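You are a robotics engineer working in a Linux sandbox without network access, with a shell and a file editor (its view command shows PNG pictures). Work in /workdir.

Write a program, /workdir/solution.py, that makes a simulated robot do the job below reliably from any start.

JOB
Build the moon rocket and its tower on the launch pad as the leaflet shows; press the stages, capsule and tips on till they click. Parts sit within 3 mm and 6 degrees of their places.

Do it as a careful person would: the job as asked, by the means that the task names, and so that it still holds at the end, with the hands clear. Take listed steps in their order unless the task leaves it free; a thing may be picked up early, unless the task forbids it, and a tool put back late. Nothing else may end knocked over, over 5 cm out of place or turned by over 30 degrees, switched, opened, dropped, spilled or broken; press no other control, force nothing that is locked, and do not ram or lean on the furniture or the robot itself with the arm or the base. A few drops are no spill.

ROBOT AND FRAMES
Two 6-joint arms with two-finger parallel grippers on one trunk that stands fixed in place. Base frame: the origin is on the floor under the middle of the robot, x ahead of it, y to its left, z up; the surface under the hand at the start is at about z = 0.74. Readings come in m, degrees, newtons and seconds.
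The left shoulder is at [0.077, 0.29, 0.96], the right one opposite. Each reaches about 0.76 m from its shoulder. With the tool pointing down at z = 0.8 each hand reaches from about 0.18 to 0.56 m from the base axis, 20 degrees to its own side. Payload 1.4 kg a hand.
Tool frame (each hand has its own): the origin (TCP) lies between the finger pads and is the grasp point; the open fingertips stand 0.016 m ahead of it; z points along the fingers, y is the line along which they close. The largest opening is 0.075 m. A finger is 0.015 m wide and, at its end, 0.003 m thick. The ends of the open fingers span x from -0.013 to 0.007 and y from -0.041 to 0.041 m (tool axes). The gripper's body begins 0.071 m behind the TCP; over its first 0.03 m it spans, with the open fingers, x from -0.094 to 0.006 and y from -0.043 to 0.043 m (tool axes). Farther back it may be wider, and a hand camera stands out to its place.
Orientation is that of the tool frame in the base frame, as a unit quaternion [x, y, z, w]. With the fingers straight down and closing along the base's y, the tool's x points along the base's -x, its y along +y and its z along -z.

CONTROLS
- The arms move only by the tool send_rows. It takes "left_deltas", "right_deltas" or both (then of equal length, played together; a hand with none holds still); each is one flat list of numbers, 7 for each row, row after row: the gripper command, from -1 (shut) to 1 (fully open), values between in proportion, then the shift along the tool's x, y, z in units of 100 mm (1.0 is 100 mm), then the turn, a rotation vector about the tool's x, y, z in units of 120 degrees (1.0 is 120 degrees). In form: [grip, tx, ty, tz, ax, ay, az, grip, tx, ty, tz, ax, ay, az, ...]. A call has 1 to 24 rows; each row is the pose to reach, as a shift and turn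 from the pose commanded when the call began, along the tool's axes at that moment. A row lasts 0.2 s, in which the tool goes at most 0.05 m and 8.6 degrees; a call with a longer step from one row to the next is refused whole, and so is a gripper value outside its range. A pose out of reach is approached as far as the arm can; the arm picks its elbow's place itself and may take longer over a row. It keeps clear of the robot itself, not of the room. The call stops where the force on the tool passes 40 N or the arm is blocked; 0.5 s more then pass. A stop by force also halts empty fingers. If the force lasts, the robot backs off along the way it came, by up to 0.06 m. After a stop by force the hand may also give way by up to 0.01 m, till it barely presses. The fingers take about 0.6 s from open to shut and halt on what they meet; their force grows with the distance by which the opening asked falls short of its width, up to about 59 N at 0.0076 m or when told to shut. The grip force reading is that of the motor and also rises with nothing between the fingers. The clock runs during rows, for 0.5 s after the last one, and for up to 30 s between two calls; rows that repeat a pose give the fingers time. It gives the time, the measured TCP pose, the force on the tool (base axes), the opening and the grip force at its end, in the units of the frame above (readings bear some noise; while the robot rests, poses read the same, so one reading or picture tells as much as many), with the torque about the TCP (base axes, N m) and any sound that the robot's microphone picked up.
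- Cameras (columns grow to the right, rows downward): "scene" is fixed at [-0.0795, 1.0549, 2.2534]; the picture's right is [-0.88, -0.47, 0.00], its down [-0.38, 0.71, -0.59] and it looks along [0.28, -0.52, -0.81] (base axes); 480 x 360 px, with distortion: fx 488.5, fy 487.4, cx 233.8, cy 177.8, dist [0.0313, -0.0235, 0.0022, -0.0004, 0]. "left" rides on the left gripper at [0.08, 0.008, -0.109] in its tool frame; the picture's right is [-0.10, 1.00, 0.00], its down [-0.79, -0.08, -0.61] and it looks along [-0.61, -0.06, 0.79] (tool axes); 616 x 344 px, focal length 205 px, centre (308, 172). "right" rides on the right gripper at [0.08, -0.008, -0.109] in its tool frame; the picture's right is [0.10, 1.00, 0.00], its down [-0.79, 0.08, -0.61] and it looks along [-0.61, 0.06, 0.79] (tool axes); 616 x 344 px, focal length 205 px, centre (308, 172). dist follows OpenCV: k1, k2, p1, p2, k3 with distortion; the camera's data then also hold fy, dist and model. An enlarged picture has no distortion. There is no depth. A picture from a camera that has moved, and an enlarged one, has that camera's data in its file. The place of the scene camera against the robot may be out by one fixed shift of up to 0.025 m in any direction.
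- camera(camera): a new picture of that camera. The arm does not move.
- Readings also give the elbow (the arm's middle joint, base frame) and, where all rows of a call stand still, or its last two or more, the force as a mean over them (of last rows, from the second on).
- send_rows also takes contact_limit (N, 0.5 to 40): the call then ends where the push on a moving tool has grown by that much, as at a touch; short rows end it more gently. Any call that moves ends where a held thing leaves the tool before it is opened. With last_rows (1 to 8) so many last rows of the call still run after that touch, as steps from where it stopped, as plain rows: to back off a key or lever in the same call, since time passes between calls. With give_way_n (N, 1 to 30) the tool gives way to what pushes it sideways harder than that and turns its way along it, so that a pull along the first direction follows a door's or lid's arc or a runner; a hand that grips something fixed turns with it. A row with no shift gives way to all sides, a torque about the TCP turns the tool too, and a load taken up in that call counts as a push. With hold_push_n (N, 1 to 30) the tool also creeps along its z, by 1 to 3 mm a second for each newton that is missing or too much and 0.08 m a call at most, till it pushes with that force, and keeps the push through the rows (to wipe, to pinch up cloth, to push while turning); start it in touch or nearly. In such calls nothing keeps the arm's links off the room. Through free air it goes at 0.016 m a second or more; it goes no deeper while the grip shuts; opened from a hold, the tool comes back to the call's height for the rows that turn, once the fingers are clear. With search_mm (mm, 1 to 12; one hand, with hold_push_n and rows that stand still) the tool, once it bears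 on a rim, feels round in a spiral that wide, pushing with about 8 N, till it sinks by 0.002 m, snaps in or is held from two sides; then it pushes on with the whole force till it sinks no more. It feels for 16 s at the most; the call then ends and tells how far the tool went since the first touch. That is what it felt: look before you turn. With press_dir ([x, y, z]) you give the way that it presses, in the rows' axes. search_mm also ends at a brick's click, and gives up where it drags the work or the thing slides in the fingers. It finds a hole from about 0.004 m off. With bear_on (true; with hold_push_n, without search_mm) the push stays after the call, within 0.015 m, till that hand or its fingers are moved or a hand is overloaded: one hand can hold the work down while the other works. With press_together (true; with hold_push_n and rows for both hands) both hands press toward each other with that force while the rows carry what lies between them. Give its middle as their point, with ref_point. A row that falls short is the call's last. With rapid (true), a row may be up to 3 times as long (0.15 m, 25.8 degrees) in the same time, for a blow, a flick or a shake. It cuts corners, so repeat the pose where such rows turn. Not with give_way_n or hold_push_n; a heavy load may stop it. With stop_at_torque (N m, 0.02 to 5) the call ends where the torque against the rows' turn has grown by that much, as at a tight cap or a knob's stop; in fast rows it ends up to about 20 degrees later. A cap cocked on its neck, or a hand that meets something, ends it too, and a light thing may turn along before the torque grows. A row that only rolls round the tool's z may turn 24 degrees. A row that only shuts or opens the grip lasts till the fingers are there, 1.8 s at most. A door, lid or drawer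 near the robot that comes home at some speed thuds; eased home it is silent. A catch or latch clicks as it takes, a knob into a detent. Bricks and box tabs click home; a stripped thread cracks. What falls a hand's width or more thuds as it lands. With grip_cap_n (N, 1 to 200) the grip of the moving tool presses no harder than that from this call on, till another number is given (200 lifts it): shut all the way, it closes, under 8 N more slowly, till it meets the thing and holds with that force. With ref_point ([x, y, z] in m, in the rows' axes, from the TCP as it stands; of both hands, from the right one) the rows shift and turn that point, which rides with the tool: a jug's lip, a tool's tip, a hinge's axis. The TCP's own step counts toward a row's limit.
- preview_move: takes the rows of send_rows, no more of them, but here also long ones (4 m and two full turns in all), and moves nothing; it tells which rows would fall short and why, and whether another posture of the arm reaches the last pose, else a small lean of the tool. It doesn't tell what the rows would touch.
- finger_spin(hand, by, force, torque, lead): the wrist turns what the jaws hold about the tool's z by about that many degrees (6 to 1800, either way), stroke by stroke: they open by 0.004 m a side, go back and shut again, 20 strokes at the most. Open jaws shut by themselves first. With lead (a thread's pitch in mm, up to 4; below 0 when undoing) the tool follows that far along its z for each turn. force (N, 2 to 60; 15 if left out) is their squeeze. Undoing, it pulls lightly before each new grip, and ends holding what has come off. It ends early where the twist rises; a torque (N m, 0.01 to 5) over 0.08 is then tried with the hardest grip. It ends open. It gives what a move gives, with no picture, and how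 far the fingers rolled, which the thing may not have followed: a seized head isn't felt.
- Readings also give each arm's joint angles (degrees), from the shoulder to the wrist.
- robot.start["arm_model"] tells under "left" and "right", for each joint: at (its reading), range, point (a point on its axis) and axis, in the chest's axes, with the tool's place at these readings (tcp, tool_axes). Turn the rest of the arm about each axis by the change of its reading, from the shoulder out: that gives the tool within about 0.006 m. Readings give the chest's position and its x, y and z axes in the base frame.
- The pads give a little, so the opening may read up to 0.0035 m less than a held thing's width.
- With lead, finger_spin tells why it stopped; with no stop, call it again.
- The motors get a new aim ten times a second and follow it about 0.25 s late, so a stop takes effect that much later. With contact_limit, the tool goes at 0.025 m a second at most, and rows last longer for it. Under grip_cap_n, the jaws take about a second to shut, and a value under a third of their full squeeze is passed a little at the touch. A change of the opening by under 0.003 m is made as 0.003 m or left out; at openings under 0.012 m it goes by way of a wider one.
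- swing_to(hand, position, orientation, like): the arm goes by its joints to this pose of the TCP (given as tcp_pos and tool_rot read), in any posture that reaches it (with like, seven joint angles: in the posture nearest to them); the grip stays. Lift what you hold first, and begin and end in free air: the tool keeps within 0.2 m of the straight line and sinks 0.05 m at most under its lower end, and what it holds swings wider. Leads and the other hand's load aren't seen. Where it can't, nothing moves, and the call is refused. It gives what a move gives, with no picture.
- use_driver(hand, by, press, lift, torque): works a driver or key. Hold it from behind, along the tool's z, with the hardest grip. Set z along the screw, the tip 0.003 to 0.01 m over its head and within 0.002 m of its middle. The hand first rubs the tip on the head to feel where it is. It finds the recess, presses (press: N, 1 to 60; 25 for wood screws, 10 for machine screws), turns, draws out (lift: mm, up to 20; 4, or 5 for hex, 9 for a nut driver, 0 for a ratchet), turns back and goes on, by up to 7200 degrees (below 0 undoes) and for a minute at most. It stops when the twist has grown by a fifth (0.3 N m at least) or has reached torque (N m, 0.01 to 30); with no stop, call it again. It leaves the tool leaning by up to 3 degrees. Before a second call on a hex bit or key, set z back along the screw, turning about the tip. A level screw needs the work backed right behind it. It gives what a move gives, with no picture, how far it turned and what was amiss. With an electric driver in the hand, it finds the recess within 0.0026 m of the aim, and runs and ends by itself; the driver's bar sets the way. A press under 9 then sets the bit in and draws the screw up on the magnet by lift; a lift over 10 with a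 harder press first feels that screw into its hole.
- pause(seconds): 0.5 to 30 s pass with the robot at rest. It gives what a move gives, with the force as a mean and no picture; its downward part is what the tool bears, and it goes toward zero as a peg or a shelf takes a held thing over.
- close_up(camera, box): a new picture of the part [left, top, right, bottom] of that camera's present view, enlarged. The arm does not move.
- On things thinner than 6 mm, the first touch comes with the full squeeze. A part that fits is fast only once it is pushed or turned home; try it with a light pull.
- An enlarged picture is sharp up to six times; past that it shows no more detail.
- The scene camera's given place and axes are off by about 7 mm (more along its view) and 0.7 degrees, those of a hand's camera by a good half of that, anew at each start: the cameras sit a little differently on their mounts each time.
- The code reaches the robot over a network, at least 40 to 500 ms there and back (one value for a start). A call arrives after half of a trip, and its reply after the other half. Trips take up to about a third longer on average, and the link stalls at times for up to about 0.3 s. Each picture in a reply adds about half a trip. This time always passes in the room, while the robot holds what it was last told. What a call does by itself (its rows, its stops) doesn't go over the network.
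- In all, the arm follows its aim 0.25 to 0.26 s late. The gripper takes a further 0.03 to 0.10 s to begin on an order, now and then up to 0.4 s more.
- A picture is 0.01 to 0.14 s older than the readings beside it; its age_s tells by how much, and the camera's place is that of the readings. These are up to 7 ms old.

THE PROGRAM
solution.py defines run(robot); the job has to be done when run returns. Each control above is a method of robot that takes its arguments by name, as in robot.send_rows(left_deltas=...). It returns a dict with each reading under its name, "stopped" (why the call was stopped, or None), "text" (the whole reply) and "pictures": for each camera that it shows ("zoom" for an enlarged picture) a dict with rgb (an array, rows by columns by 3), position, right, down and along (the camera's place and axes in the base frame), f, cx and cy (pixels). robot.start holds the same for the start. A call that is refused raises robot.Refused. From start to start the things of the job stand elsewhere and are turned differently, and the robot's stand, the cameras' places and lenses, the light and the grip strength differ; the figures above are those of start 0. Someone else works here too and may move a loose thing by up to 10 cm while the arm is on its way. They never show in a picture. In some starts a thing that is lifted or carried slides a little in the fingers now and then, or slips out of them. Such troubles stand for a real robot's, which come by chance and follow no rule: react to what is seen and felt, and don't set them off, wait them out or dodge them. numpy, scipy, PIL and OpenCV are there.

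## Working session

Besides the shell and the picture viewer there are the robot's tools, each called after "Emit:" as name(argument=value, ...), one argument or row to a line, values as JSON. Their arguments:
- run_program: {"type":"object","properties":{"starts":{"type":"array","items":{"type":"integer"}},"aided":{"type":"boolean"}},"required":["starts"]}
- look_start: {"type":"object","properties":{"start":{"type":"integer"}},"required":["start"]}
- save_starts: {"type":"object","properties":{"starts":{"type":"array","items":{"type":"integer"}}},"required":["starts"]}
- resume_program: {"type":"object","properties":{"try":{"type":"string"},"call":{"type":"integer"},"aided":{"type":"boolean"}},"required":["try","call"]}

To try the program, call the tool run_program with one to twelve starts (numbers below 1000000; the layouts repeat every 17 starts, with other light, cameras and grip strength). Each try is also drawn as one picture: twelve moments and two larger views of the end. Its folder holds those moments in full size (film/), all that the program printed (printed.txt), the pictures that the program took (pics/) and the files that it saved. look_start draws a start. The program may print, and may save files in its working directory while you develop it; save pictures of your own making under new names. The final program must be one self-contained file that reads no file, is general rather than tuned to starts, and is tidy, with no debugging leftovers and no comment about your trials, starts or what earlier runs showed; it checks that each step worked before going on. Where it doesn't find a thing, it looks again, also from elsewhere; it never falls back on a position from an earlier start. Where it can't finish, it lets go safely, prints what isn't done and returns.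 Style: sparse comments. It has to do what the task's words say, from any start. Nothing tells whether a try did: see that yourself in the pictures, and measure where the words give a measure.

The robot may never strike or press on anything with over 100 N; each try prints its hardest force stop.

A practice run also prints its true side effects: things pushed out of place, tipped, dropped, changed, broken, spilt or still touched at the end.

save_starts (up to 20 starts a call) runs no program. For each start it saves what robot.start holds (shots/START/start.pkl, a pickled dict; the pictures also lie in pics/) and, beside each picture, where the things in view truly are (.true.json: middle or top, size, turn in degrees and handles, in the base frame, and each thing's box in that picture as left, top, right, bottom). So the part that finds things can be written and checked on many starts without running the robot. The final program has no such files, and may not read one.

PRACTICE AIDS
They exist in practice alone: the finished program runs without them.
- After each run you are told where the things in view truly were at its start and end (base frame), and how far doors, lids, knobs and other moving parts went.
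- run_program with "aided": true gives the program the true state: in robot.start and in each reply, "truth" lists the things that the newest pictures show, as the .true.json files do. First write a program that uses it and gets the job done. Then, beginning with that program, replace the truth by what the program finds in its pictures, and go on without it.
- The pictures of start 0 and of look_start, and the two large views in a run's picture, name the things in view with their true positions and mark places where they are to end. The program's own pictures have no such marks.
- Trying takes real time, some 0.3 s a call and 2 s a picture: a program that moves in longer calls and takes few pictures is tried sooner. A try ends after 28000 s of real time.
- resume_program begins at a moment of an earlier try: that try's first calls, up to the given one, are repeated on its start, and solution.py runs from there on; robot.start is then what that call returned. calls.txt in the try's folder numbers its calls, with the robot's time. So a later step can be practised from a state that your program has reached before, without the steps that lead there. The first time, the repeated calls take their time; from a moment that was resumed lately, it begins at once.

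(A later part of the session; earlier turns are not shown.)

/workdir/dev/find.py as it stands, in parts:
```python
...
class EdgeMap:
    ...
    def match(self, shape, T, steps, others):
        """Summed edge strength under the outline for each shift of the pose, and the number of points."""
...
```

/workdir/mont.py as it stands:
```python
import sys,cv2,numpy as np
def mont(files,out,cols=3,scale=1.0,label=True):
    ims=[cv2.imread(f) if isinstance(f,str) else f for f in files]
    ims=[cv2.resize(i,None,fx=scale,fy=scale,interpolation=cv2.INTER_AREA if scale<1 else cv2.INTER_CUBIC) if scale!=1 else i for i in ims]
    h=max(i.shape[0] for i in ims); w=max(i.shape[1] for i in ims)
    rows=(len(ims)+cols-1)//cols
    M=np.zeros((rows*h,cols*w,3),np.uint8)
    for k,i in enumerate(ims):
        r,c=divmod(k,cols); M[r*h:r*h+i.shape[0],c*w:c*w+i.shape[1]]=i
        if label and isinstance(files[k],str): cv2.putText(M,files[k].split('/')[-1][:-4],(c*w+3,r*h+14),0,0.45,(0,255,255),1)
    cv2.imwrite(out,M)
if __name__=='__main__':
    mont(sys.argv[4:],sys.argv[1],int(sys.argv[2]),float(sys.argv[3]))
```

```bash
cd /workdir; python3 mont.py pics/a.png 3 1.0 runs/037_start42/ov/0181_measure_boosterpair.jpg runs/037_start42/ov/0188_check_hold_boosterpair.jpg runs/037_start42/ov/0196_check_hold_boosterpair.jpg runs/037_start38/ov/0183_measure_boosterpair.jpg runs/037_start38/ov/0192_check_hold_boosterpair.jpg runs/037_start38/ov/0195_check_hold_boosterpair.jpg runs/037_start38/ov/0228_measure_boosterpair.jpg runs/037_start38/ov/0235_measure_boosterpair.jpg runs/037_start38/ov/0258_measure_boosterpair.jpg; cat dev/shapes.py
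```

```text
from vis import *
from scipy.spatial import ConvexHull
from scipy.stats import theilslopes


class Shape:
    """A rigid body made of turned and flat-faced pieces, given in millimetres."""

    def __init__(self):
        self.solids, self.cones, self.rows, self.holes = [], [], [], []

    def line(self, a, b, n1, n2=None, step=2.0):
        a, b = np.array(a, float), np.array(b, float)
        k = max(1, int(round(norm(b - a) / step)))
        P = a + (b - a) * (np.arange(k)[:, None] + 0.5) / k
        self.rows.append(np.c_[P * MM, np.tile(np.r_[unit(b - a), unit(n1), unit(n1 if n2 is None else n2), 0], (k, 1))])
        return self

    def circle(self, r, z, n1, n2=None, at=(0, 0), keep=None, faint=False):
        """n1 and n2 are the (outward, upward) normals of the faces that meet in it; a faint one shows only as a contour."""
        a = np.linspace(0, 2 * np.pi, max(16, int(np.pi * r)), endpoint=False) + 0.05
        out = np.c_[np.cos(a), np.sin(a), 0 * a]
        P = out * r + (*at, z)
        rows = np.c_[P * MM, np.cross(EZ, out), unit(out * n1[0] + EZ * n1[1]), unit(out * (n2 or n1)[0] + EZ * (n2 or n1)[1]), 0 * a + faint]
        self.rows.append(rows if keep is None else rows[keep(P)])
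        return self

    def solid(self, points):
        planes = np.unique(np.round(ConvexHull(np.array(points, float) * MM).equations, 6), axis=0)
        self.solids.append((planes, np.array(points, float) * MM))
        return self

    def lathe(self, profile, at=(0, 0), smooth=25, keep=None):
        """The profile runs from the bottom to the top as (radius, height) pairs."""
        p = np.array([(0, profile[0][1]), *profile, (0, profile[-1][1])], float)
        d = unit(np.diff(p, axis=0))
        n = np.c_[d[:, 1], -d[:, 0]]
        ring = np.c_[np.cos(np.arange(12) * np.pi / 6), np.sin(np.arange(12) * np.pi / 6)]
        piece = []
        for i in range(1, len(p) - 1):
            self.circle(*p[i], tuple(n[i - 1]), tuple(n[i]), at, keep, d[i - 1] @ d[i] > np.cos(rad(smooth)))
            if p[i + 1, 1] > p[i, 1]:
                self.cones.append(np.r_[at, p[i], p[i + 1]] * MM)
            piece.append(np.c_[ring * p[i, 0] + at, np.full(12, p[i, 1])])
            if i == len(p) - 2 or d[i - 1, 0] * d[i, 1] - d[i - 1, 1] * d[i, 0] < -1e-6:
                if np.ptp(np.vstack(piece)[:, 2]) > 0:
                    self.solid(np.vstack(piece))
                piece = piece[-1:]
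        return self

    def prism(self, outline, axis, low, high, edges=True):
        """A convex outline, counter-clockwise about the given coordinate axis, drawn out along it."""
        ends = [np.roll(np.c_[np.full(len(outline), c), outline], axis, 1) for c in (low, high)]
        e = np.eye(3)[axis]
        side = unit(np.cross(np.roll(ends[0], -1, 0) - ends[0], e))
        for i in range(len(outline) if edges else 0):
            self.line(ends[0][i], ends[1][i], side[i - 1], side[i])
            for V, n in zip(ends, (-e, e)):
                self.line(V[i], V[(i + 1) % len(V)], side[i], n)
        return self.solid(np.vstack(ends))

    def box(self, x0, x1, y0, y1, z0, z1, edges=True):
        return self.prism([(x0, y0), (x1, y0), (x1, y1), (x0, y1)], 2, z0, z1, edges)

    def hole(self, r, top, at=(0, 0)):
        self.holes.append(np.r_[at, r] * MM)
        return self.circle(r, top, (0, 1), at=at).circle(r, 0, (0, -1), at=at)

    def loop(self, corners, z, n=EZ):
        for a, b in zip(corners, corners[1:] + corners[:1]):
            self.line((*a, z), (*b, z), n)
        return self

    def done(self):
        self.edges = np.vstack(self.rows) if self.rows else np.zeros((0, 13))
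        self.cones = np.array(self.cones).reshape(-1, 6)
        self.planes = np.vstack([s[0] for s in self.solids]).astype(np.float32)
        self.first = np.cumsum([0] + [len(s[0]) for s in self.solids[:-1]])
        self.points = np.vstack([s[1] for s in self.solids])
        self.low, self.high = self.points.min(0), self.points.max(0)
        self.middle = (self.low + self.high) / 2
        self.radius = norm(self.points - self.middle, axis=1).max()
        return self

    def distance(self, P):
        """A lower bound of each point's distance from the body; below 0 inside."""
        d = np.asarray(P, np.float32) @ self.planes[:, :3].T + self.planes[:, 3]
        d = np.maximum.reduceat(d, self.first, axis=-1).min(-1)
        for x, y, r in self.holes:
            d = np.maximum(d, r - np.hypot(P[..., 0] - x, P[..., 1] - y))
        return d

    def hides(self, P, eye, slack=0.0004):
        """Which of the points lie behind the body as seen from the eye; all in the body's frame."""
        out = np.zeros(len(P), bool)
        d = P - eye
        t = np.clip((d @ (self.middle - eye)) / (d * d).sum(1), 0, 1)
        near = norm(eye + d * t[:, None] - self.middle, axis=1) < self.radius + max(0, -slack)
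        if near.any():
            a = P[near].astype(np.float32) @ self.planes[:, :3].T + (self.planes[:, 3] + np.float32(slack))
            b = self.planes[:, :3] @ eye.astype(np.float32) + (self.planes[:, 3] + np.float32(slack))
            with np.errstate(divide='ignore', invalid='ignore'):
                t = a / (a - b)
            enter = np.maximum.reduceat(np.where(a > 0, np.where(b > 0, 2, t), 0), self.first, axis=1)
            leave = np.minimum.reduceat(np.where((b > 0) & (a <= 0), t, 1), self.first, axis=1)
            out[near] = (enter < leave).any(1)
        return out

    def outline(self, eye):
        """Points and directions of the edges and contours that face the eye."""
        E = self.edges
        to_eye = unit(eye - E[:, :3])
        one, two = (E[:, 6:9] * to_eye).sum(1), (E[:, 9:12] * to_eye).sum(1)
        facing = np.where(E[:, 12], one * two < 0, np.maximum(one, two) > 0.03)
        P, D = [E[facing, :3]], [E[facing, 3:6]]
        for x, y, r0, z0, r1, z1 in self.cones:
            c = (r0 + (r1 - r0) * (eye[2] - z0) / (z1 - z0)) / np.hypot(eye[0] - x, eye[1] - y)
            if abs(c) < 0.98:
                k = max(1, int(np.hypot(z1 - z0, r1 - r0) / 0.0015))
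                for a in np.arctan2(eye[1] - y, eye[0] - x) + np.array([-1, 1]) * np.arccos(c):
                    A, B = (np.array([x + r * np.cos(a), y + r * np.sin(a), z]) for r, z in ((r0, z0), (r1, z1)))
                    P.append(A + (B - A) * (np.arange(k)[:, None] + 0.5) / k)
                    D.append(np.tile(unit(B - A), (k, 1)))
        return np.vstack(P), np.vstack(D)


class Group:
    """Shapes that move as one; their poses are given in the group's frame."""

    def __init__(self, members, middle):
        self.members, self.middle = members, middle

    def outline(self, eye):
        lines = [(T, *shape.outline(apply(inv(T), eye))) for shape, T in self.members]
        return np.vstack([apply(T, P) for T, P, _ in lines]), np.vstack([D @ T[:3, :3].T for T, _, D in lines])

    def hides(self, P, eye):
        return np.any([shape.hides(apply(inv(T), P), apply(inv(T), eye)) for shape, T in self.members], 0)


def visible_outline(shape, T, view, others=(), most=400):
    eye = view.T[:3, 3]
    P, D = shape.outline(apply(inv(T), eye))
    W = apply(T, P)
    uv = view.project(W)
    keep = np.nonzero((uv > 3).all(1) & (uv < (view.w - 4, view.h - 4)).all(1) & ((W - eye) @ view.T[:3, 2] > 0.02))[0]
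    keep = keep[np.linspace(0, len(keep) - 1, min(len(keep), 2 * most)).astype(int)]
    keep = keep[~shape.hides(P[keep], apply(inv(T), eye))]
    for other, To, *slack in (*others, *view.near):
        keep = keep[~other.hides(apply(inv(To), W[keep]), apply(inv(To), eye), *slack)]
    keep = keep[np.linspace(0, len(keep) - 1, min(len(keep), most)).astype(int)]
    return P[keep], D[keep]


def edge_profiles(view, uv, n, reach):
    """Contrast and brightness along each normal, within reach pixels either way; also the samples' places and step."""
    step = max(1.0, reach / 7)
    image = view.blurred(step)
    k = np.arange(-int(np.ceil(reach / step)) - 2, int(np.ceil(reach / step)) + 3) * step
    at = (uv[:, None] + n[:, None] * k[:, None]).astype(np.float32)
    side = (n[:, None, ::-1] * (1, -1) * 1.3 * step).astype(np.float32)
    v = sum(cv2.remap(image, at + s * side, None, cv2.INTER_LINEAR, borderMode=cv2.BORDER_REPLICATE) for s in (-1, 0, 1)) / 3
    level = cv2.blur(v, (7, 1), borderType=cv2.BORDER_REPLICATE)[:, 1:-1] + 18
    g = (v[:, 2:] - v[:, :-2]) / level
    mean = g.mean(2)
    return np.sqrt(mean ** 2 + 3 * ((g - mean[..., None]) ** 2).sum(2)), level.mean(2), k[1:-1], step


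def find_edges(view, uv, n, reach):
    """Offsets and strengths of the three best edges on each normal."""
    g, level, k, step = edge_profiles(view, uv, n, reach)
    # Blur draws an edge toward its dark side; weighting by brightness draws it back.
    slope = g * level ** 1.5
    a, b, c = slope[:, :-2], slope[:, 1:-1], slope[:, 2:]
    peak = np.where((b >= a) & (b > c), g[:, 1:-1], 0)
    offset = k[1:-1] + step * 0.5 * (a - c) / np.minimum(a - 2 * b + c, -1e-6)
    best = np.argsort(-peak, axis=1)[:, :3]
    peak, offset = np.take_along_axis(peak, best, 1), np.take_along_axis(offset, best, 1)
    power = peak ** 2 / (peak ** 2 + 0.07 ** 2) * np.sqrt(peak / (peak.max(1, keepdims=True) + 1e-6))
    return np.where(peak > 0, offset, 0), power


def edge_rows(shape, T, view, P, D):
    W = apply(T, P)
    uv = view.project(W)
    tangent = view.project(W + 1e-4 * D @ T[:3, :3].T) - uv
    n = unit(tangent)[:, ::-1] * (1, -1)
    Pc = apply(inv(view.T), W)
    g = np.c_[n, -(n * Pc[:, :2]).sum(1) / Pc[:, 2]] * (view.f / Pc[:, 2:]) @ view.T[:3, :3].T
    seen = np.clip(norm(tangent, axis=1) / 1e-4 * Pc[:, 2] / view.f, 0, 1)
    return uv, n, np.c_[g, np.cross(W - apply(T, shape.middle), g)], seen


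class Fit:
    def __init__(self, T, score, count, cov):
        self.T, self.score, self.count, self.cov = T, score, count, cov


def fit_pose(shape, T, views, spread=(0.01,) * 3 + (0.2,) * 3, reach=0.005, others=(), most=300, axes=None, fine=2.5):
    """Moves the shape till its outline lies on the pictures' edges. spread: how far the first guess may be out."""
    T0, centre = T, shape.middle
    A = np.kron(np.eye(2), np.eye(3) if axes is None else axes)
    prior = A @ np.diag(np.asarray(spread, float) ** -2) @ A.T
    scale = [v.f / norm(apply(T, centre) - v.T[:3, 3]) for v in views]
    steps = max(1, int(np.ceil(np.log(max(reach * max(scale) / fine, 1.01)) / np.log(1.7))))
    H, hit, count = prior, 0.0, 0.0
    for it in range(steps + 2):
        if it in (0, 2, steps):
            samples = [visible_outline(shape, T, v, others, most if it >= steps else most // 2) for v in views]
        J, offset, power, width, seen = [], [], [], [], []
        for v, (P, D), s in zip(views, samples, scale):
            if len(P) > 5:
                px = max(fine, reach * s / 1.7 ** it) if it < steps else fine
                uv, n, rows, w = edge_rows(shape, T, v, P, D)
                o, p = find_edges(v, uv, n, px)
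                J.append(rows), offset.append(o), power.append(p), width.append(np.full(len(P), px)), seen.append(w)
        if not J:
            return Fit(T0, 0.0, 0, np.linalg.inv(prior))
        J, offset, power, width, seen = map(np.concatenate, (J, offset, power, width, seen))
        back = gap(T @ shift(*centre), T0 @ shift(*centre))
        x = np.zeros(6)
        for narrow in (0.6, 0.4, 0.28, 0.22):
            sigma = width * narrow
            like = power * np.exp(-0.5 * ((offset - (J @ x)[:, None]) / sigma[:, None]) ** 2)
            total = like.sum(1)
            w = seen * total / (total + 0.15) / (sigma ** 2 + 0.5) / 6
            H = prior + (J.T * w) @ J
            x = np.linalg.solve(H, prior @ back + J.T @ (w * (like * offset).sum(1) / (total + 1e-9)))
        T = moved(T @ shift(*centre), x) @ shift(*-centre)
        hit = (power * np.exp(-0.5 * ((offset - (J @ x)[:, None]) / 0.8) ** 2)).max(1) @ seen
        count = seen.sum()
    return Fit(T, hit / max(count, 1), count, np.linalg.inv(H))


def fit_round(shape, T, enough, steps, *args):
    """The best fit from the pose and, as long as none scores enough, from shifted ones."""
    best = fit_pose(shape, T, *args)
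    for step in steps:
        if best.score < enough:
            best = max(best, fit_pose(shape, shift(*step) @ T, *args), key=lambda fit: fit.score)
    return best
```

View /workdir/pics/a.png

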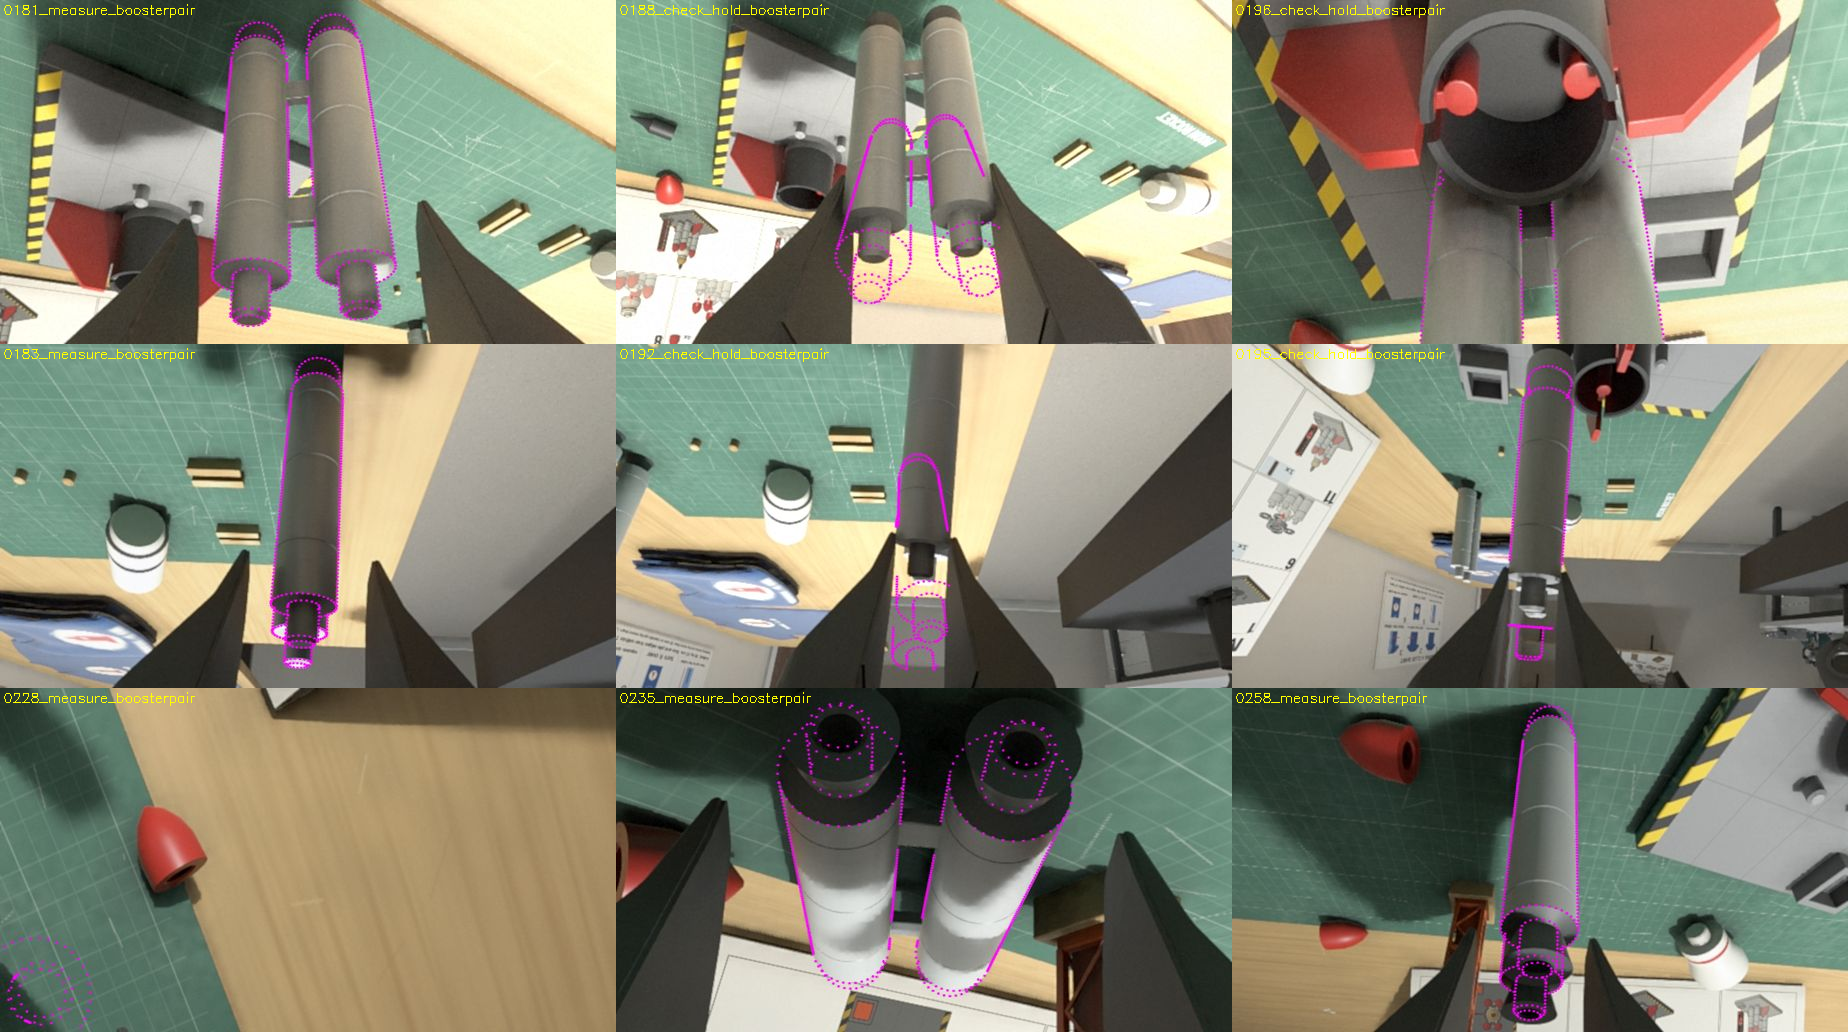

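```bash
cd /workdir; grep -v -E 'true (tail unit|launch pad|booster yoke|red|second|first|crew|nose|short)' runs/037_start43/trace.txt | awk '$1>=135 && $1<=185' | cut -c1-150 | head -70; grep -E 'LOWER fin|PLAN.*fin|DONE fin' runs/037_start43/trace.txt | cut -c1-150
```

```text
 135    true tail fin [ 0.7 38.2 53.   0.   1. ]
 135   line err [-0.5 -0.2  0.4 -0.4  0.1 -0.2] F [-0.2 -0.6  0.4] w 3.3
 136    true tail fin [ 0.7 38.2 46.   0.   1. ]
 136   line err [-0.2 -0.9  2.2 -0.5 -0.  -0.1] F [0.2 0.2 0.6] w 3.3
 137    true tail fin [ 0.7 38.2 40.   0.   1. ]
 137   line err [-0.4 -0.9  2.2 -0.5 -0.  -0.1] F [0.4 1.1 0.7] w 3.3
 138    true tail fin [ 0.7 38.2 33.   0.   1. ]
 138   line err [-0.5 -0.8  0.7  0.  -0.2 -0.2] F [ 1.9 -0.4  1.6] w 3.3
 139    true tail fin [ 0.7 38.2 30.   0.   1. ]
 139   line err [-1.1 -0.8  4.5 -0.1 -0.2 -0.1] F [-0.7 -0.3  4. ] w 3.3
 140    true tail fin [-1.2 37.  30.   0.   1. ]
 140   line err [ 1.3 -0.9  6.7  0.  -0.3 -0.1] F [-2.7  0.5  1.3] w 3.3
 141   push err [ 0.5 -0.3  2.6  0.2 -0.1 -0.1] F [-2.1  1.1  4.5] w 3.3 [ 0.   0.  -2.5]
 141 LOWER fin False [ 0.6 -0.2  3.4  0.2 -0.1 -0.1]
 142    true tail fin [-0.1 36.1 64.   0.   1. ]
 142   line err [-0.7  0.2 -0.6  0.1  0.2  0. ] F [-0.5  0.2 -1.2] w 3.3
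 144   fit check_hold fin sc 0.73 n 67 d [-0.  -0.  -0.6  0.2 -0.   0.1] sd [0.3 0.4 1.2] true [-8.1 11.  -2.4] y175.0 t1
 144   fit sight_host tail unit sc 0.79 n 109 d [-0.9 -1.  -0.   0.  -0.   0. ] sd [0.1 0.2 0.3] true [-9.2 11.7  0.1] y-4.0 t0
 145    true tail fin [ 0.6 39.2 59.   0.   1. ]
 145   line err [-0.4  0.3  0.   0.1  0.  -0. ] F [-0.8  0.7 -0.4] w 3.3
 146    true tail fin [ 0.8 37.2 51.   0.   1. ]
 146   line err [-0.3  0.9  0.6  0.  -0.1  0. ] F [0.2 0.1 0.3] w 3.3
 147    true tail fin [ 0.7 38.2 43.   0.   1. ]
 147   line err [-0.4  0.5  0.3  0.   0.2  0.2] F [-1.1  0.4  0.2] w 3.3
 148    true tail fin [ 0.7 38.2 33.   0.   1. ]
 148   line err [-1.   0.8 -2.5  0.2  0.2 -0.1] F [-3.4  1.7 -0.4] w 3.3
 149    true tail fin [ 0.7 38.2 30.   0.   1. ]
 149   line err [-0.4  0.5  4.6  0.2 -0.   0. ] F [-0.8 -0.4  2.8] w 3.3
 150   line err [-0.4  0.5  6.9  0.2 -0.  -0.1] F [-0.4 -0.7  4.8] w 3.3
 151   push err [-0.5  0.5  2.7  0.2  0.  -0.1] F [-2.2  0.7  5.1] w 3.3 [ 0.   0.  -2.5]
 151 LOWER fin False [-0.5  0.7  3.7  0.2  0.  -0.1]
 152    true tail fin [-0.2 37.1 64.   0.   1. ]
 152   line err [ 0.5  0.6 -1.1  0.   0.1  0. ] F [ 1.  -0.3 -0.1] w 3.3
 154   fit check_hold fin sc 0.75 n 67 d [-0.  -0.1 -0.5 -0.2  0.1  0.1] sd [0.3 0.4 1.2] true [-7.9 10.5 -2.9] y175.0 t1
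 154   fit sight_host tail unit sc 0.77 n 103 d [-0.8 -0.5 -0.1 -0.   0.   0. ] sd [0.1 0.2 0.3] true [-9.4 11.3  0.1] y-6.0 t0
 155    true tail fin [-1.1 36.  59.   0.   1. ]
 155   line err [ 0.2 -0.5  0.7  0.1 -0.1  0.1] F [-0.2 -0.5  0. ] w 3.3
 156    true tail fin [-1.1 36.  52.   0.   1. ]
 156   line err [ 0.4  0.1  0.7  0.1 -0.   0.1] F [-0.7 -0.4  1.1] w 3.3
 157    true tail fin [-0.1 36.1 44.   0.   1. ]
 157   line err [-0.1  0.  -0.3  0.  -0.   0.1] F [ 0.2  0.1 -0.2] w 3.3
 158    true tail fin [ 0.8 36.2 35.   0.   1. ]
 158   line err [-1.1 -0.2 -1.3  0.   0.2 -0. ] F [ 0.  -0.2  0.7] w 3.3
 159    true tail fin [-0.1 36.1 30.   0.   1. ]
 159   line err [-0.3 -0.5  3.3 -0.1  0.1 -0.2] F [ 0.  -0.7  3.6] w 3.3
 160   line err [-0.1 -0.4  6.8 -0.  -0.   0.1] F [-1.1 -0.7  5. ] w 3.3
 161   push err [-0.  -0.4  2.5 -0.1 -0.1  0.1] F [0.1 1.  6.2] w 3.3 [ 0.   0.  -2.5]
 161 LOWER fin False [ 0.  -0.5  3.4 -0.1 -0.1  0.1]
 162    true tail fin [-0.1 36.1 64.   0.   1. ]
 162   line err [-0.1  0.  -1.   0.1  0.2 -0. ] F [-0.3 -0.1 -0.6] w 3.3
 164   fit check_hold fin sc 0.74 n 67 d [-0.  -0.2 -0.5 -0.3  0.1  0.1] sd [0.3 0.4 1.1] true [-7.7 10.5 -3. ] y175.0 t1
 164   fit sight_host tail unit sc 0.76 n 111 d [-0.8 -0.9 -0.1  0.  -0.   0. ] sd [0.1 0.2 0.3] true [-9.4 11.7  0.1] y-5.0 t0
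 165    true tail fin [ 0.8 36.2 59.   0.   1. ]
 165   line err [ 0.2  1.1 -0.1 -0.  -0.   0.2] F [ 1.5  0.5 -0.8] w 3.3
 166    true tail fin [ 0.7 38.2 51.   0.   1. ]
 166   line err [-0.1 -0.6 -0.  -0.1 -0.2 -0.1] F [ 1.  -0.1  0.6] w 3.3
 167    true tail fin [ 0.7 38.2 43.   0.   1. ]
 167   line err [ 0.1 -0.6  0.7 -0.1 -0.2 -0.1] F [ 0.5 -0.3  1. ] w 3.3
 168    true tail fin [ 0.8 37.2 35.   0.   1. ]
 168   line err [-0.2 -0.4 -0.8 -0.1 -0.2 -0.1] F [ 0.4 -0.3  1. ] w 3.3
 169    true tail fin [ 0.8 37.2 30.   0.   1. ]
 169   line err [ 0.1 -0.5  3.3 -0.1 -0.3 -0.1] F [ 0.  -1.4  3.3] w 3.3
 170   line err [ 0.1 -0.5  6.7 -0.1 -0.3 -0.1] F [ 0.4 -0.8  6.2] w 3.3
 171   push err [-0.6  0.2  2.7 -0.  -0.3 -0.1] F [-0.6  0.7  4.1] w 3.3 [ 0.   0.  -2.5]
 171 LOWER fin False [-0.3  0.2  3.4 -0.  -0.3 -0.1]
 172    true tail fin [ 1.8 36.3 64.   0.   1. ]
 172   line err [-0.1  0.  -1.   0.1  0.2 -0.1] F [ 0.  -0.5 -1.8] w 3.3
 174   fit check_hold fin sc 0.72 n 67 d [-0.  -0.1 -0.5 -0.3  0.1 -0. ] sd [0.3 0.4 1.2] true [-8.6 11.4 -3. ] y175.0 t1
 174   fit sight_host tail unit sc 0.71 n 110 d [-1.  -1.  -0.1  0.  -0.   0. ] sd [0.1 0.2 0.3] true [-9.1 11.7  0.2] y-7.0 t0
 175    true tail fin [-0.4 39.1 59.   0.   1. ]
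 108 PLAN t126 cpu18 fin [370.2 430.2 748. ] left cost 1.3 w4 tilt -8->-7 seat H[-0.   4.2 41.8]
 141 LOWER fin False [ 0.6 -0.2  3.4  0.2 -0.1 -0.1]
 151 LOWER fin False [-0.5  0.7  3.7  0.2  0.  -0.1]
 161 LOWER fin False [ 0.  -0.5  3.4 -0.1 -0.1  0.1]
 171 LOWER fin False [-0.3  0.2  3.4 -0.  -0.3 -0.1]
 181 LOWER fin False [-0.6  1.   3.4  0.1 -0.2  0.1]
 191 LOWER fin False [ 0.6 -0.5  3.3 -0.  -0.2 -0. ]
 201 LOWER fin False [ 0.8  1.5  3.5  0.4 -0.3 -0.1]
 210 LOWER fin False [-0.  -0.1  3.4  0.2 -0.2 -0.2]
 221 LOWER fin False [ 1.6 -0.2  4.5 -0.2 -0.3  0.1]
 231 LOWER fin False [-1.2  2.3  4.3  0.4  0.2  0. ]
 258 PLAN t346 cpu21 fin [326.7 230.1 748. ] left cost 2.2 w4 tilt 7->8 seat H[-0.   5.8 42.1]
 287 LOWER fin False [ 0.5  0.7  3.9  0.2 -0.3 -0. ]
 296 LOWER fin False [ 0.4  0.5  4.   0.2 -0.1  0. ]
 305 LOWER fin False [-0.1  0.   3.7  0.1 -0.3 -0.1]
 314 LOWER fin False [ 0.8 -0.   4.   0.1 -0.3 -0.1]
 324 LOWER fin False [-0.3  1.   4.   0.4 -0.2 -0.2]
 334 LOWER fin False [ 1.6 -1.7  3.9 -0.4 -0.7  0.1]
 344 LOWER fin False [ 0.2  1.   4.2  0.1 -0.3 -0. ]
 355 LOWER fin False [-0.6  0.3  3.5  0.2 -0.1 -0.1]
 364 LOWER fin False [ 1.6 -0.6  3.7  0.1 -0.3 -0.2]
 373 LOWER fin False [ 0.1  1.9  3.7  0.5 -0.2 -0. ]
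 401 PLAN t554 cpu26 fin [328.2 230.4 748. ] right cost 2.3 w4 tilt -45->-45 seat H[-0.  18.9 29.5]
 430 LOWER fin True [ 0.6  0.3  0.7  0.1  0.1 -0.2]
 436 DONE fin False
 436 PLAN t602 cpu27 fin [370.2 505.4 748. ] left cost 2.7 w4 tilt -30->-30 seat H[-0.  -0.4 45. ]
 466 LOWER fin True [-0.4  0.6  0.4  0.2  0.2  0. ]
 472 DONE fin False
```

```bash
cd /workdir; cat > dev/t36.py <<'E'
import re,glob,sys,numpy as np
np.set_printoptions(precision=0,suppress=True)
num=lambda s:np.array([float(x) for x in re.findall(r'-?\d+\.?\d*',s)])
tot=0
for f in sorted(glob.glob('/workdir/runs/0[2-9]*_start*/trace.txt')):
    base=None; prev=None; lastn=-1; w=''
    for l in open(f):
        m=re.match(r'\s*(\d+)\s+fit (\w+) (.*?) sc ([\d.]+) n (\d+) d \[(.*?)\] sd \[.*?\] true \[(.*?)\] y(\S+) t(\S+)',l)
        g=re.match(r'\s*(\d+)\s+grip 0.0 -> ([\d.]+) f ([\d.]+)',l)
        if g: w=g.group(2)+' f'+g.group(3); k=0
        if not m: continue
        n=int(m.group(1)); who=m.group(2); d=num(m.group(6))[:3]; t=num(m.group(7))
        if who=='measure': base=t; tilt=m.group(9); prev=None
        if who=='check_hold' and n!=lastn and base is not None:
            lastn=n; off=t+d-base; k+=1; tot+=k==1
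            if np.linalg.norm(off)>4.5 and (prev is None or np.linalg.norm(off-prev)>4.5): print(f.split('/')[3],n,m.group(3),'look',k,'w',w,'off',off,'sc',m.group(4),'tilt',tilt,m.group(9))
            prev=off
print(tot)
E
python3 dev/t36.py | tail -70
```

```text
026_start39 358 booster pair look 2 w 58.2 f27.8 off [6. 2. 1.] sc 0.71 tilt 0 0
026_start39 393 first stage look 2 w 42.9 f27.3 off [12. -1. -0.] sc 0.77 tilt 90 0
026_start39 415 first stage look 2 w 43.5 f33.3 off [-6.  2. -1.] sc 0.82 tilt 0 1
026_start39 508 booster tip look 2 w 24.0 f28.3 off [-3.  5.  1.] sc 0.90 tilt 0 1
026_start39 545 booster tip look 2 w 24.3 f28.2 off [-3. -5.  1.] sc 0.87 tilt 101 14
026_start39 567 booster tip look 2 w 24.0 f33.2 off [-3.  5.  2.] sc 0.92 tilt 0 1
026_start39 754 booster tip look 2 w 23.7 f33.3 off [-6.  2.  1.] sc 0.93 tilt 101 1
026_start39 855 second stage look 2 w 36.3 f27.9 off [-2. -7. -2.] sc 0.19 tilt 98 96
026_start46 224 booster pair look 2 w 24.2 f29.6 off [ 2.  5. -0.] sc 0.58 tilt 0 1
026_start47 123 fin look 1 w 3.3 f31.0 off [-0.  5.  0.] sc 0.22 tilt 0 1
026_start47 146 fin look 1 w 3.3 f30.4 off [5. 1. 1.] sc 0.24 tilt 0 1
026_start47 168 fin look 1 w 3.3 f30.9 off [-5. -1.  0.] sc 0.19 tilt 0 0
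026_start47 190 fin look 1 w 3.3 f30.4 off [ 5.  2. -0.] sc 0.27 tilt 0 0
026_start47 216 fin look 2 w 3.3 f30.7 off [6. 2. 1.] sc 0.27 tilt 0 1
026_start47 249 fin look 1 w 3.3 f31.3 off [-1.  5.  0.] sc 0.27 tilt 0 0
034_start52 947 launch tower look 2 w 21.1 f22.2 off [-11.  17.  -1.] sc 0.66 tilt 0 0
034_start52 1033 launch tower look 4 w 18.0 f23.5 off [10. -5. -0.] sc 0.47 tilt 0 7
034_start56 126 fin look 2 w 3.5 f23.7 off [8. 4. 1.] sc 0.62 tilt 0 3
034_start56 162 fin look 2 w 3.5 f23.9 off [6. 2. 1.] sc 0.71 tilt 0 0
034_start56 231 booster pair look 2 w 58.2 f21.9 off [5. 2. 0.] sc 0.74 tilt 0 0
034_start56 264 first stage look 2 w 42.9 f21.6 off [13. -1. -1.] sc 0.80 tilt 90 0
034_start56 285 first stage look 2 w 42.9 f21.1 off [-5.  4.  1.] sc 0.82 tilt 0 0
034_start56 339 yoke look 2 w 43.2 f21.1 off [-3.  3. -0.] sc 0.75 tilt 0 0
034_start56 400 booster tip look 2 w 24.0 f20.9 off [-7.  5.  1.] sc 0.92 tilt 0 1
034_start56 477 booster tip look 2 w 24.0 f21.3 off [-3.  4.  2.] sc 0.94 tilt 0 0
034_start56 531 booster tip look 2 w 24.0 f21.2 off [-8.  6.  1.] sc 0.83 tilt 101 0
034_start56 591 booster tip look 2 w 24.0 f21.4 off [-3. -4.  1.] sc 0.92 tilt 101 14
034_start56 774 spike look 2 w 13.8 f21.4 off [-8.  3. -1.] sc 0.87 tilt 85 1
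034_start58 95 tail unit look 2 w 43.4 f21.5 off [-5. -1.  1.] sc 0.76 tilt 0 1
034_start58 161 fin look 2 w 3.4 f24.7 off [-7. -1. -0.] sc 0.75 tilt 0 1
034_start58 335 booster pair look 2 w 58.3 f22.4 off [-12.  -2.  -0.] sc 0.90 tilt 90 90
034_start58 383 booster pair look 2 w 24.2 f23.3 off [ 5. -1.  0.] sc 0.68 tilt 0 1
034_start58 466 yoke look 2 w 43.1 f23.0 off [ 6. -0. -0.] sc 0.71 tilt 0 1
034_start58 563 booster tip look 2 w 23.9 f21.6 off [ 8. -1.  1.] sc 0.83 tilt 101 0
034_start58 642 booster tip look 2 w 23.9 f22.8 off [ 4. -3.  0.] sc 0.92 tilt 0 1
034_start58 697 booster tip look 2 w 24.2 f21.6 off [ 4.  4. -1.] sc 0.86 tilt 101 101
034_start58 722 booster tip look 2 w 23.9 f21.6 off [ 5. -2.  1.] sc 0.80 tilt 101 1
034_start58 782 second stage look 2 w 34.1 f23.0 off [ 5.  2. -0.] sc 0.74 tilt 98 8
034_start58 804 second stage look 2 w 34.1 f21.5 off [ 5. -1.  0.] sc 0.84 tilt 0 0
034_start58 861 capsule look 2 w 33.8 f23.0 off [ 8.  4. -1.] sc 0.69 tilt 20 0
034_start58 945 spike look 2 w 13.9 f22.5 off [ 6. -1.  0.] sc 0.83 tilt 90 2
034_start58 1003 launch tower look 2 w 21.4 f22.9 off [ 4. -4. -0.] sc 0.92 tilt 0 1
034_start64 737 capsule look 4 w 34.1 f23.1 off [ 25.  -9. -41.] sc 0.09 tilt 0 0
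037_start38 192 booster pair look 1 w 24.0 f21.9 off [ -3.  -9. -34.] sc 0.26 tilt 0 16
037_start38 195 booster pair look 2 w 24.0 f21.9 off [ -1.   1. -23.] sc 0.48 tilt 0 1
037_start42 188 booster pair look 1 w 58.1 f20.5 off [  1.  -0. -19.] sc 0.37 tilt 0 1
037_start43 93 tail unit look 2 w 43.2 f23.6 off [-1.  7.  1.] sc 0.76 tilt 0 0
037_start43 128 fin look 2 w 3.3 f26.1 off [ 9.  4. -1.] sc 0.80 tilt 0 2
037_start43 275 fin look 2 w 3.3 f26.0 off [ 3.  5. -4.] sc 0.68 tilt 0 5
037_start43 419 fin look 2 w 3.6 f21.3 off [2. 6. 0.] sc 0.76 tilt 0 1
037_start43 457 fin look 2 w 3.3 f22.8 off [11.  3.  0.] sc 0.60 tilt 0 2
037_start43 490 booster pair look 2 w 58.1 f24.8 off [5. 1. 0.] sc 0.68 tilt 0 0
037_start43 521 booster pair look 2 w 58.1 f25.2 off [12.  5.  0.] sc 0.71 tilt 0 0
037_start43 557 first stage look 2 w 42.9 f23.8 off [23. -4. -6.] sc 0.18 tilt 90 93
037_start43 581 first stage look 2 w 43.2 f24.5 off [-5.  3.  0.] sc 0.79 tilt 90 1
037_start43 604 first stage look 2 w 42.9 f24.2 off [-5.  2. -8.] sc 0.43 tilt 0 2
037_start43 610 first stage look 3 w 42.9 f24.2 off [-5.  1. -0.] sc 0.73 tilt 0 1
037_start43 658 yoke look 2 w 42.9 f23.8 off [-6.  5. -0.] sc 0.72 tilt 0 0
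037_start43 694 booster tip look 2 w 24.1 f24.4 off [ 7. -1.  1.] sc 0.90 tilt 101 21
037_start43 715 booster tip look 2 w 23.8 f24.5 off [-9.  7.  1.] sc 0.81 tilt 0 0
037_start43 815 booster tip look 2 w 24.1 f24.0 off [-4.  5.  1.] sc 0.84 tilt 0 1
037_start43 851 booster tip look 2 w 23.8 f24.4 off [-1.  5.  1.] sc 0.90 tilt 101 14
037_start43 875 booster tip look 2 w 23.8 f24.8 off [-6.  1.  1.] sc 0.76 tilt 0 0
037_start43 928 booster tip look 2 w 23.8 f24.7 off [-15.   1.   0.] sc 0.78 tilt 101 1
037_start43 984 second stage look 2 w 34.0 f24.0 off [-14.   0.   0.] sc 0.54 tilt 98 1
037_start43 1034 capsule look 2 w 33.7 f24.5 off [-9. -3. -0.] sc 0.83 tilt 0 1
037_start43 1095 spike look 2 w 13.9 f23.8 off [-0. -6. -0.] sc 0.86 tilt 90 1
037_start43 1118 spike look 2 w 13.9 f21.5 off [-8.  5.  1.] sc 0.82 tilt 0 0
037_start43 1151 launch tower look 2 w 21.5 f23.9 off [-2. -7.  1.] sc 0.88 tilt 0 1
507
```

```bash
cd /workdir; sed -i 's/if np.linalg.norm(off)>4.5 and (prev is None or np.linalg.norm(off-prev)>4.5)/if (abs(off[2])>2.4 or float(m.group(4))<0.45) and (prev is None or abs(off[2]-prev[2])>2)/' dev/t36.py; python3 dev/t36.py | grep -v -E '^02[0-5]' | tail -40; grep -v '   true ' runs/037_start43/trace.txt | awk '($1>=108 && $1<=134) || ($1>=548 && $1<=561) || ($1>=596 && $1<=611)' | grep -v -E 'line err|cal n| go ' | awk '{k=$1" "$3; c[k]++; if(c[k]<=2)print}' | cut -c1-150
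```

```text
026_start39 124 fin look 2 w 3.3 f35.2 off [ 8.  3. -5.] sc 0.54 tilt 0 2
026_start46 371 yoke look 2 w 41.9 f29.0 off [ 1.  0. -4.] sc 0.64 tilt 9 1
026_start47 90 tail unit look 1 w 42.8 f29.5 off [4. 1. 1.] sc 0.19 tilt 0 1
026_start47 123 fin look 1 w 3.3 f31.0 off [-0.  5.  0.] sc 0.22 tilt 0 1
026_start47 146 fin look 1 w 3.3 f30.4 off [5. 1. 1.] sc 0.24 tilt 0 1
026_start47 168 fin look 1 w 3.3 f30.9 off [-5. -1.  0.] sc 0.19 tilt 0 0
026_start47 190 fin look 1 w 3.3 f30.4 off [ 5.  2. -0.] sc 0.27 tilt 0 0
026_start47 212 fin look 1 w 3.3 f30.7 off [-3.  2. -1.] sc 0.32 tilt 0 2
026_start47 249 fin look 1 w 3.3 f31.3 off [-1.  5.  0.] sc 0.27 tilt 0 0
034_start52 1018 launch tower look 1 w 18.0 f23.5 off [-1.  3.  0.] sc 0.43 tilt 0 0
034_start57 887 launch tower look 1 w 21.7 f24.3 off [ 0. -1.  2.] sc 0.88 tilt 0 1
034_start64 737 capsule look 4 w 34.1 f23.1 off [ 25.  -9. -41.] sc 0.09 tilt 0 0
035_start11 210 launch tower look 6 w 21.4 f21.3 off [-2.  0.  2.] sc 0.85 tilt 0 2
037_start38 192 booster pair look 1 w 24.0 f21.9 off [ -3.  -9. -34.] sc 0.26 tilt 0 16
037_start38 195 booster pair look 2 w 24.0 f21.9 off [ -1.   1. -23.] sc 0.48 tilt 0 1
037_start38 242 booster pair look 1 w 58.1 f22.7 off [ 1. -1. -1.] sc 0.39 tilt 90 91
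037_start38 342 first stage look 2 w 43.0 f22.0 off [-0. -0. -5.] sc 0.34 tilt 90 1
037_start42 188 booster pair look 1 w 58.1 f20.5 off [  1.  -0. -19.] sc 0.37 tilt 0 1
037_start42 191 booster pair look 2 w 58.1 f20.5 off [  2.  -1. -17.] sc 0.43 tilt 0 3
037_start42 308 booster pair look 1 w 60.2 f21.3 off [-0. -3. -0.] sc 0.12 tilt 90 89
037_start43 133 fin look 3 w 3.3 f26.1 off [10.  4. -4.] sc 0.66 tilt 0 3
037_start43 275 fin look 2 w 3.3 f26.0 off [ 3.  5. -4.] sc 0.68 tilt 0 5
037_start43 557 first stage look 2 w 42.9 f23.8 off [23. -4. -6.] sc 0.18 tilt 90 93
037_start43 604 first stage look 2 w 42.9 f24.2 off [-5.  2. -8.] sc 0.43 tilt 0 2
507
 108   fit confirm tail unit sc 0.81 n 173 d [ 0.4  0.4 -0.1 -0.2 -0.3  0.1] sd [0.1 0.1 0.3] true [-10.2  10.6  -0. ] y-5.0 t0
 108 DONE tail unit False
 108 PLAN t126 cpu18 fin [370.2 430.2 748. ] left cost 1.3 w4 tilt -8->-7 seat H[-0.   4.2 41.8]
 113   fit measure fin sc 0.68 n 75 d [ 0.8 -0.2 -0.1 -0.1 -0.2  0.6] sd [0.4 0.3 0.6] true [-18.    7.   -0.4] y-88.0 t0
 116   fit measure fin sc 0.64 n 69 d [ 0.2  0.   0.  -0.1 -0.4 -0.4] sd [0.4 0.3 0.7] true [-18.2   7.   -0.5] y-88.0 t0
 119   settle err [ 0.3 -0.4 -0.8  0.  -0.  -0.4] F [-1.1  0.5 -0.9] w 24.1
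 120   grip 0.0 -> 3.3 f 26.1
 124   fit check_hold fin sc 0.69 n 75 d [-0.3 -0.  -0.2  0.4 -0.5  0.2] sd [0.6 0.1 1.1] true [-17.9   6.3   0.2] y-88.0 t0
 124 seat
 128   fit check_hold fin sc 0.80 n 77 d [ 0.1  0.3 -0.4 -3.3  0.2 -0.4] sd [0.1 0.5 0.9] true [-9.  10.8 -1.3] y174.0 t2
 129   fit sight_pad group sc 0.73 n 431 d [-0.1 -0.1 -0.2 -0.1 -0.2  0.1] sd [0.1 0.1 0.2] 
 130   settle err [-1.1 -0.  -0.4 -0.   0.2 -0.1] F [-3.8  1.6 -0.5] w 3.3
 133   fit check_hold fin sc 0.66 n 71 d [ 0.1  0.7 -1.  -4.4  0.7 -0.4] sd [0.2 0.5 1.2] true [-8.3 10.3 -3.8] y175.0 t3
 133   fit sight_host tail unit sc 0.77 n 124 d [-0.6 -0.4  0.1 -0.   0.  -0.1] sd [0.1 0.2 0.3] true [-9.5 11.1 -0. ] y-7.0 t0
 548   grip 0.0 -> 42.9 f 23.8
 552   fit check_hold first stage sc 0.74 n 241 d [-0.3  0.5  0.4  0.1 -0.  -0.3] sd [0.1 0.2 0.2] true [-21.2  11.9   0.1] y176.0 t90
 552 set_down
 557   fit check_hold first stage sc 0.18 n 242 d [ 0.4  0.1 -1.3  0.4  0.  -0.3] sd [0.2 0.5 0.4] true [ 2.4  8.5 -4.8] y-169.0 t93
 557   fit check_hold first stage sc 0.73 n 163 d [ 1.7  1.4 -6.4  2.7 -0.1  1.2] sd [0.2 0.3 0.3] true [1.1 7.2 0.2] y-169.0 t93
 560   grip 56.6 -> 56.8 f 0.1
 561 PLAN t776 cpu35 first stage [389.7 -94.7 770. ] right cost 2.9 w44 tilt -30->60 rest [460.  30. 748.] 0 H[ 4.7  0.  78.9]
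 596   settle err [-0.3  0.8 -0.5  0.4  0.2  0.1] F [-1.6  0.6  0.4] w 63.7
 597   grip 0.0 -> 42.9 f 24.2
 601   fit check_hold first stage sc 0.78 n 243 d [ 0.4 -0.7  0.2 -0.   0.3  0. ] sd [0.2 0.3 0.3] true [-5.  10.3 -0.1] y-51.0 t0
 601 seat
 604   fit check_hold first stage sc 0.43 n 241 d [-0.5  0.2 -0.7  1.3  4.8 -0. ] sd [0.4 0.1 0.4] true [-9.2 11.3 -6.2] y2.0 t2
 604   fit check_hold first stage sc 0.43 n 161 d [ 0.   0.1 -1.8  1.2  4.2 -0. ] sd [0.5 0.2 0.5] true [-9.7 11.4 -5.1] y2.0 t2
 605   fit sight_pad group sc 0.62 n 328 d [ 0.4  0.6 -0.2 -0.  -0.1 -0. ] sd [0.3 0.1 0.5] 
 606   settle err [-1.5 -0.5 -0.7 -0.   0.5  0.2] F [ 1.2 -0.2  0.6] w 42.9
 610   fit check_hold first stage sc 0.73 n 154 d [ 0.  -0.2  0.  -0.2 -0.1 -0. ] sd [0.4 0.2 0.3] true [-9.6 11.4  0.4] y3.0 t1
 610   fit sight_host tail unit sc 0.59 n 15 d [-0.2 -0.1 -0.   0.  -0.   0. ] sd [0.4 1.1 0.4] true [-8.8 10.2 -0.2] y-5.0 t0
```

```bash
cd /workdir; ls runs/037_start42; grep -n '' runs/037_start42/calls.txt | sed -n '266,274p' | cut -c1-420; grep -v '   true ' runs/037_start42/trace.txt | awk '($1>=449 && $1<=470)' | cut -c1-150 | head -30
```

```text
calls.txt
ck
film
film.png
ov
pics
printed.txt
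solution.py
trace.txt
266:266 380.6 s pause
267:267 380.9 s close_up
268:268 383.4 s send_rows
269:269 385.7 s send_rows
270:270 387.5 s send_rows
271:271 389.6 s send_rows
272:272 395.0 s send_rows
273:273 396.2 s pause
274:274 396.5 s close_up
 449   cal n32 [-0.1 -0.  -0.   0.   0.   0. ]
 449   fit measure booster pair sc 0.65 n 625 d [ 0.3  0.1  0.1  0.  -0.2 -0.1] sd [0.1 0.1 0.2] true [ 1.4 -0.3 -0.6] y-114.0 t0
 449   fit measure first stage sc 0.65 n 649 d [ 3.4  0.6 -0.   0.2  0.  -0.1] sd [0.1 0.1 0.1] true [ 1.5 -0.3 -0.2] y50.0 t81
 449 SEARCH [] lost ['booster tip']
 449 PLAN t685 cpu67 booster pair [334.1  58.5 760.6] left cost 3.8 w59 tilt 30->-60 seat H[-10.    0.   79.6]
 450   go left [-71.  62.  65.  72. -24.  44.]
 452   cal n33 [ 0.  -0.1 -0.  -0.  -0.  -0. ]
 453   fit measure booster pair sc 0.72 n 276 d [-0.2  0.3 -0.2  0.5  0.  -0. ] sd [0.2 0.2 0.4] true [ 1.9 -0.8 -0.6] y-27.0 t90
 454   line err [  1.3   1.5 -13.2   0.1  -2.1  -0.5] F [ 1.2 -3.4 -0.1] w 70.7
 455   line err [ 3.7 -1.5 -9.7 -0.4 -1.9 -0.2] F [ 1.  -0.5 -0.7] w 70.7
 455 SETBACK the left hand did not get there
 456   line err [  0.7   0.6 -15.3   0.1  -2.3  -0.6] F [ 0.   0.3 -0.5] w 70.7
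 456 PLAN t706 cpu72 booster pair [333.9  58.8 760.9] right cost 4.1 w59 tilt -0->-0 rest [440.  -61.5 760.5] 90 H[11.  0. 36.]
 458   go left [ 53. -24. 121.  45.   3.   1.]
 459   go right [53. 48. 71. 60.  1. -6.]
 461   cal n14 [ 0.  0.  0. -0. -0. -0.]
 462   fit measure booster pair sc 0.84 n 267 d [ 1.7 -0.9 -0.  -0.3 -0.   0.1] sd [0.1 0.1 0.5] true [ 2.1  0.1 -0.6] y-24.0 t90
 463   line err [-0.6  1.5  0.1  0.1 -0.1  0.2] F [-0.3 -0.6  0.4] w 74.9
 465   fit measure booster pair sc 0.83 n 266 d [ 0.3  0.2  0.  -0.1 -0.2 -0.1] sd [0.1 0.1 0.4] true [ 1.9 -0.1 -0.6] y-24.0 t90
 466   line err [-1.7 -1.3 -1.8 -0.3  0.2 -0.3] F [1.3 0.6 0.2] w 74.9
 467   line err [ 0.4  0.6  0.2  0.1 -0.1 -0.2] F [-0.4  0.7  0.9] w 74.9
 467   settle err [ 0.4  0.6  0.2  0.1 -0.1 -0.2] F [-0.4  0.7  0.9] w 74.9
 468   grip 0.0 -> 58.1 f 20.8
 469   line err [ 1.4 -0.5 -2.2 -0.1 -0.  -0. ] F [ 0.1 -0.1 -1. ] w 58.1
 470   line err [-0.8  0.3 -1.8  0.1  0.1 -0.2] F [ 0.2 -1.3 -1.8] w 58.1
```

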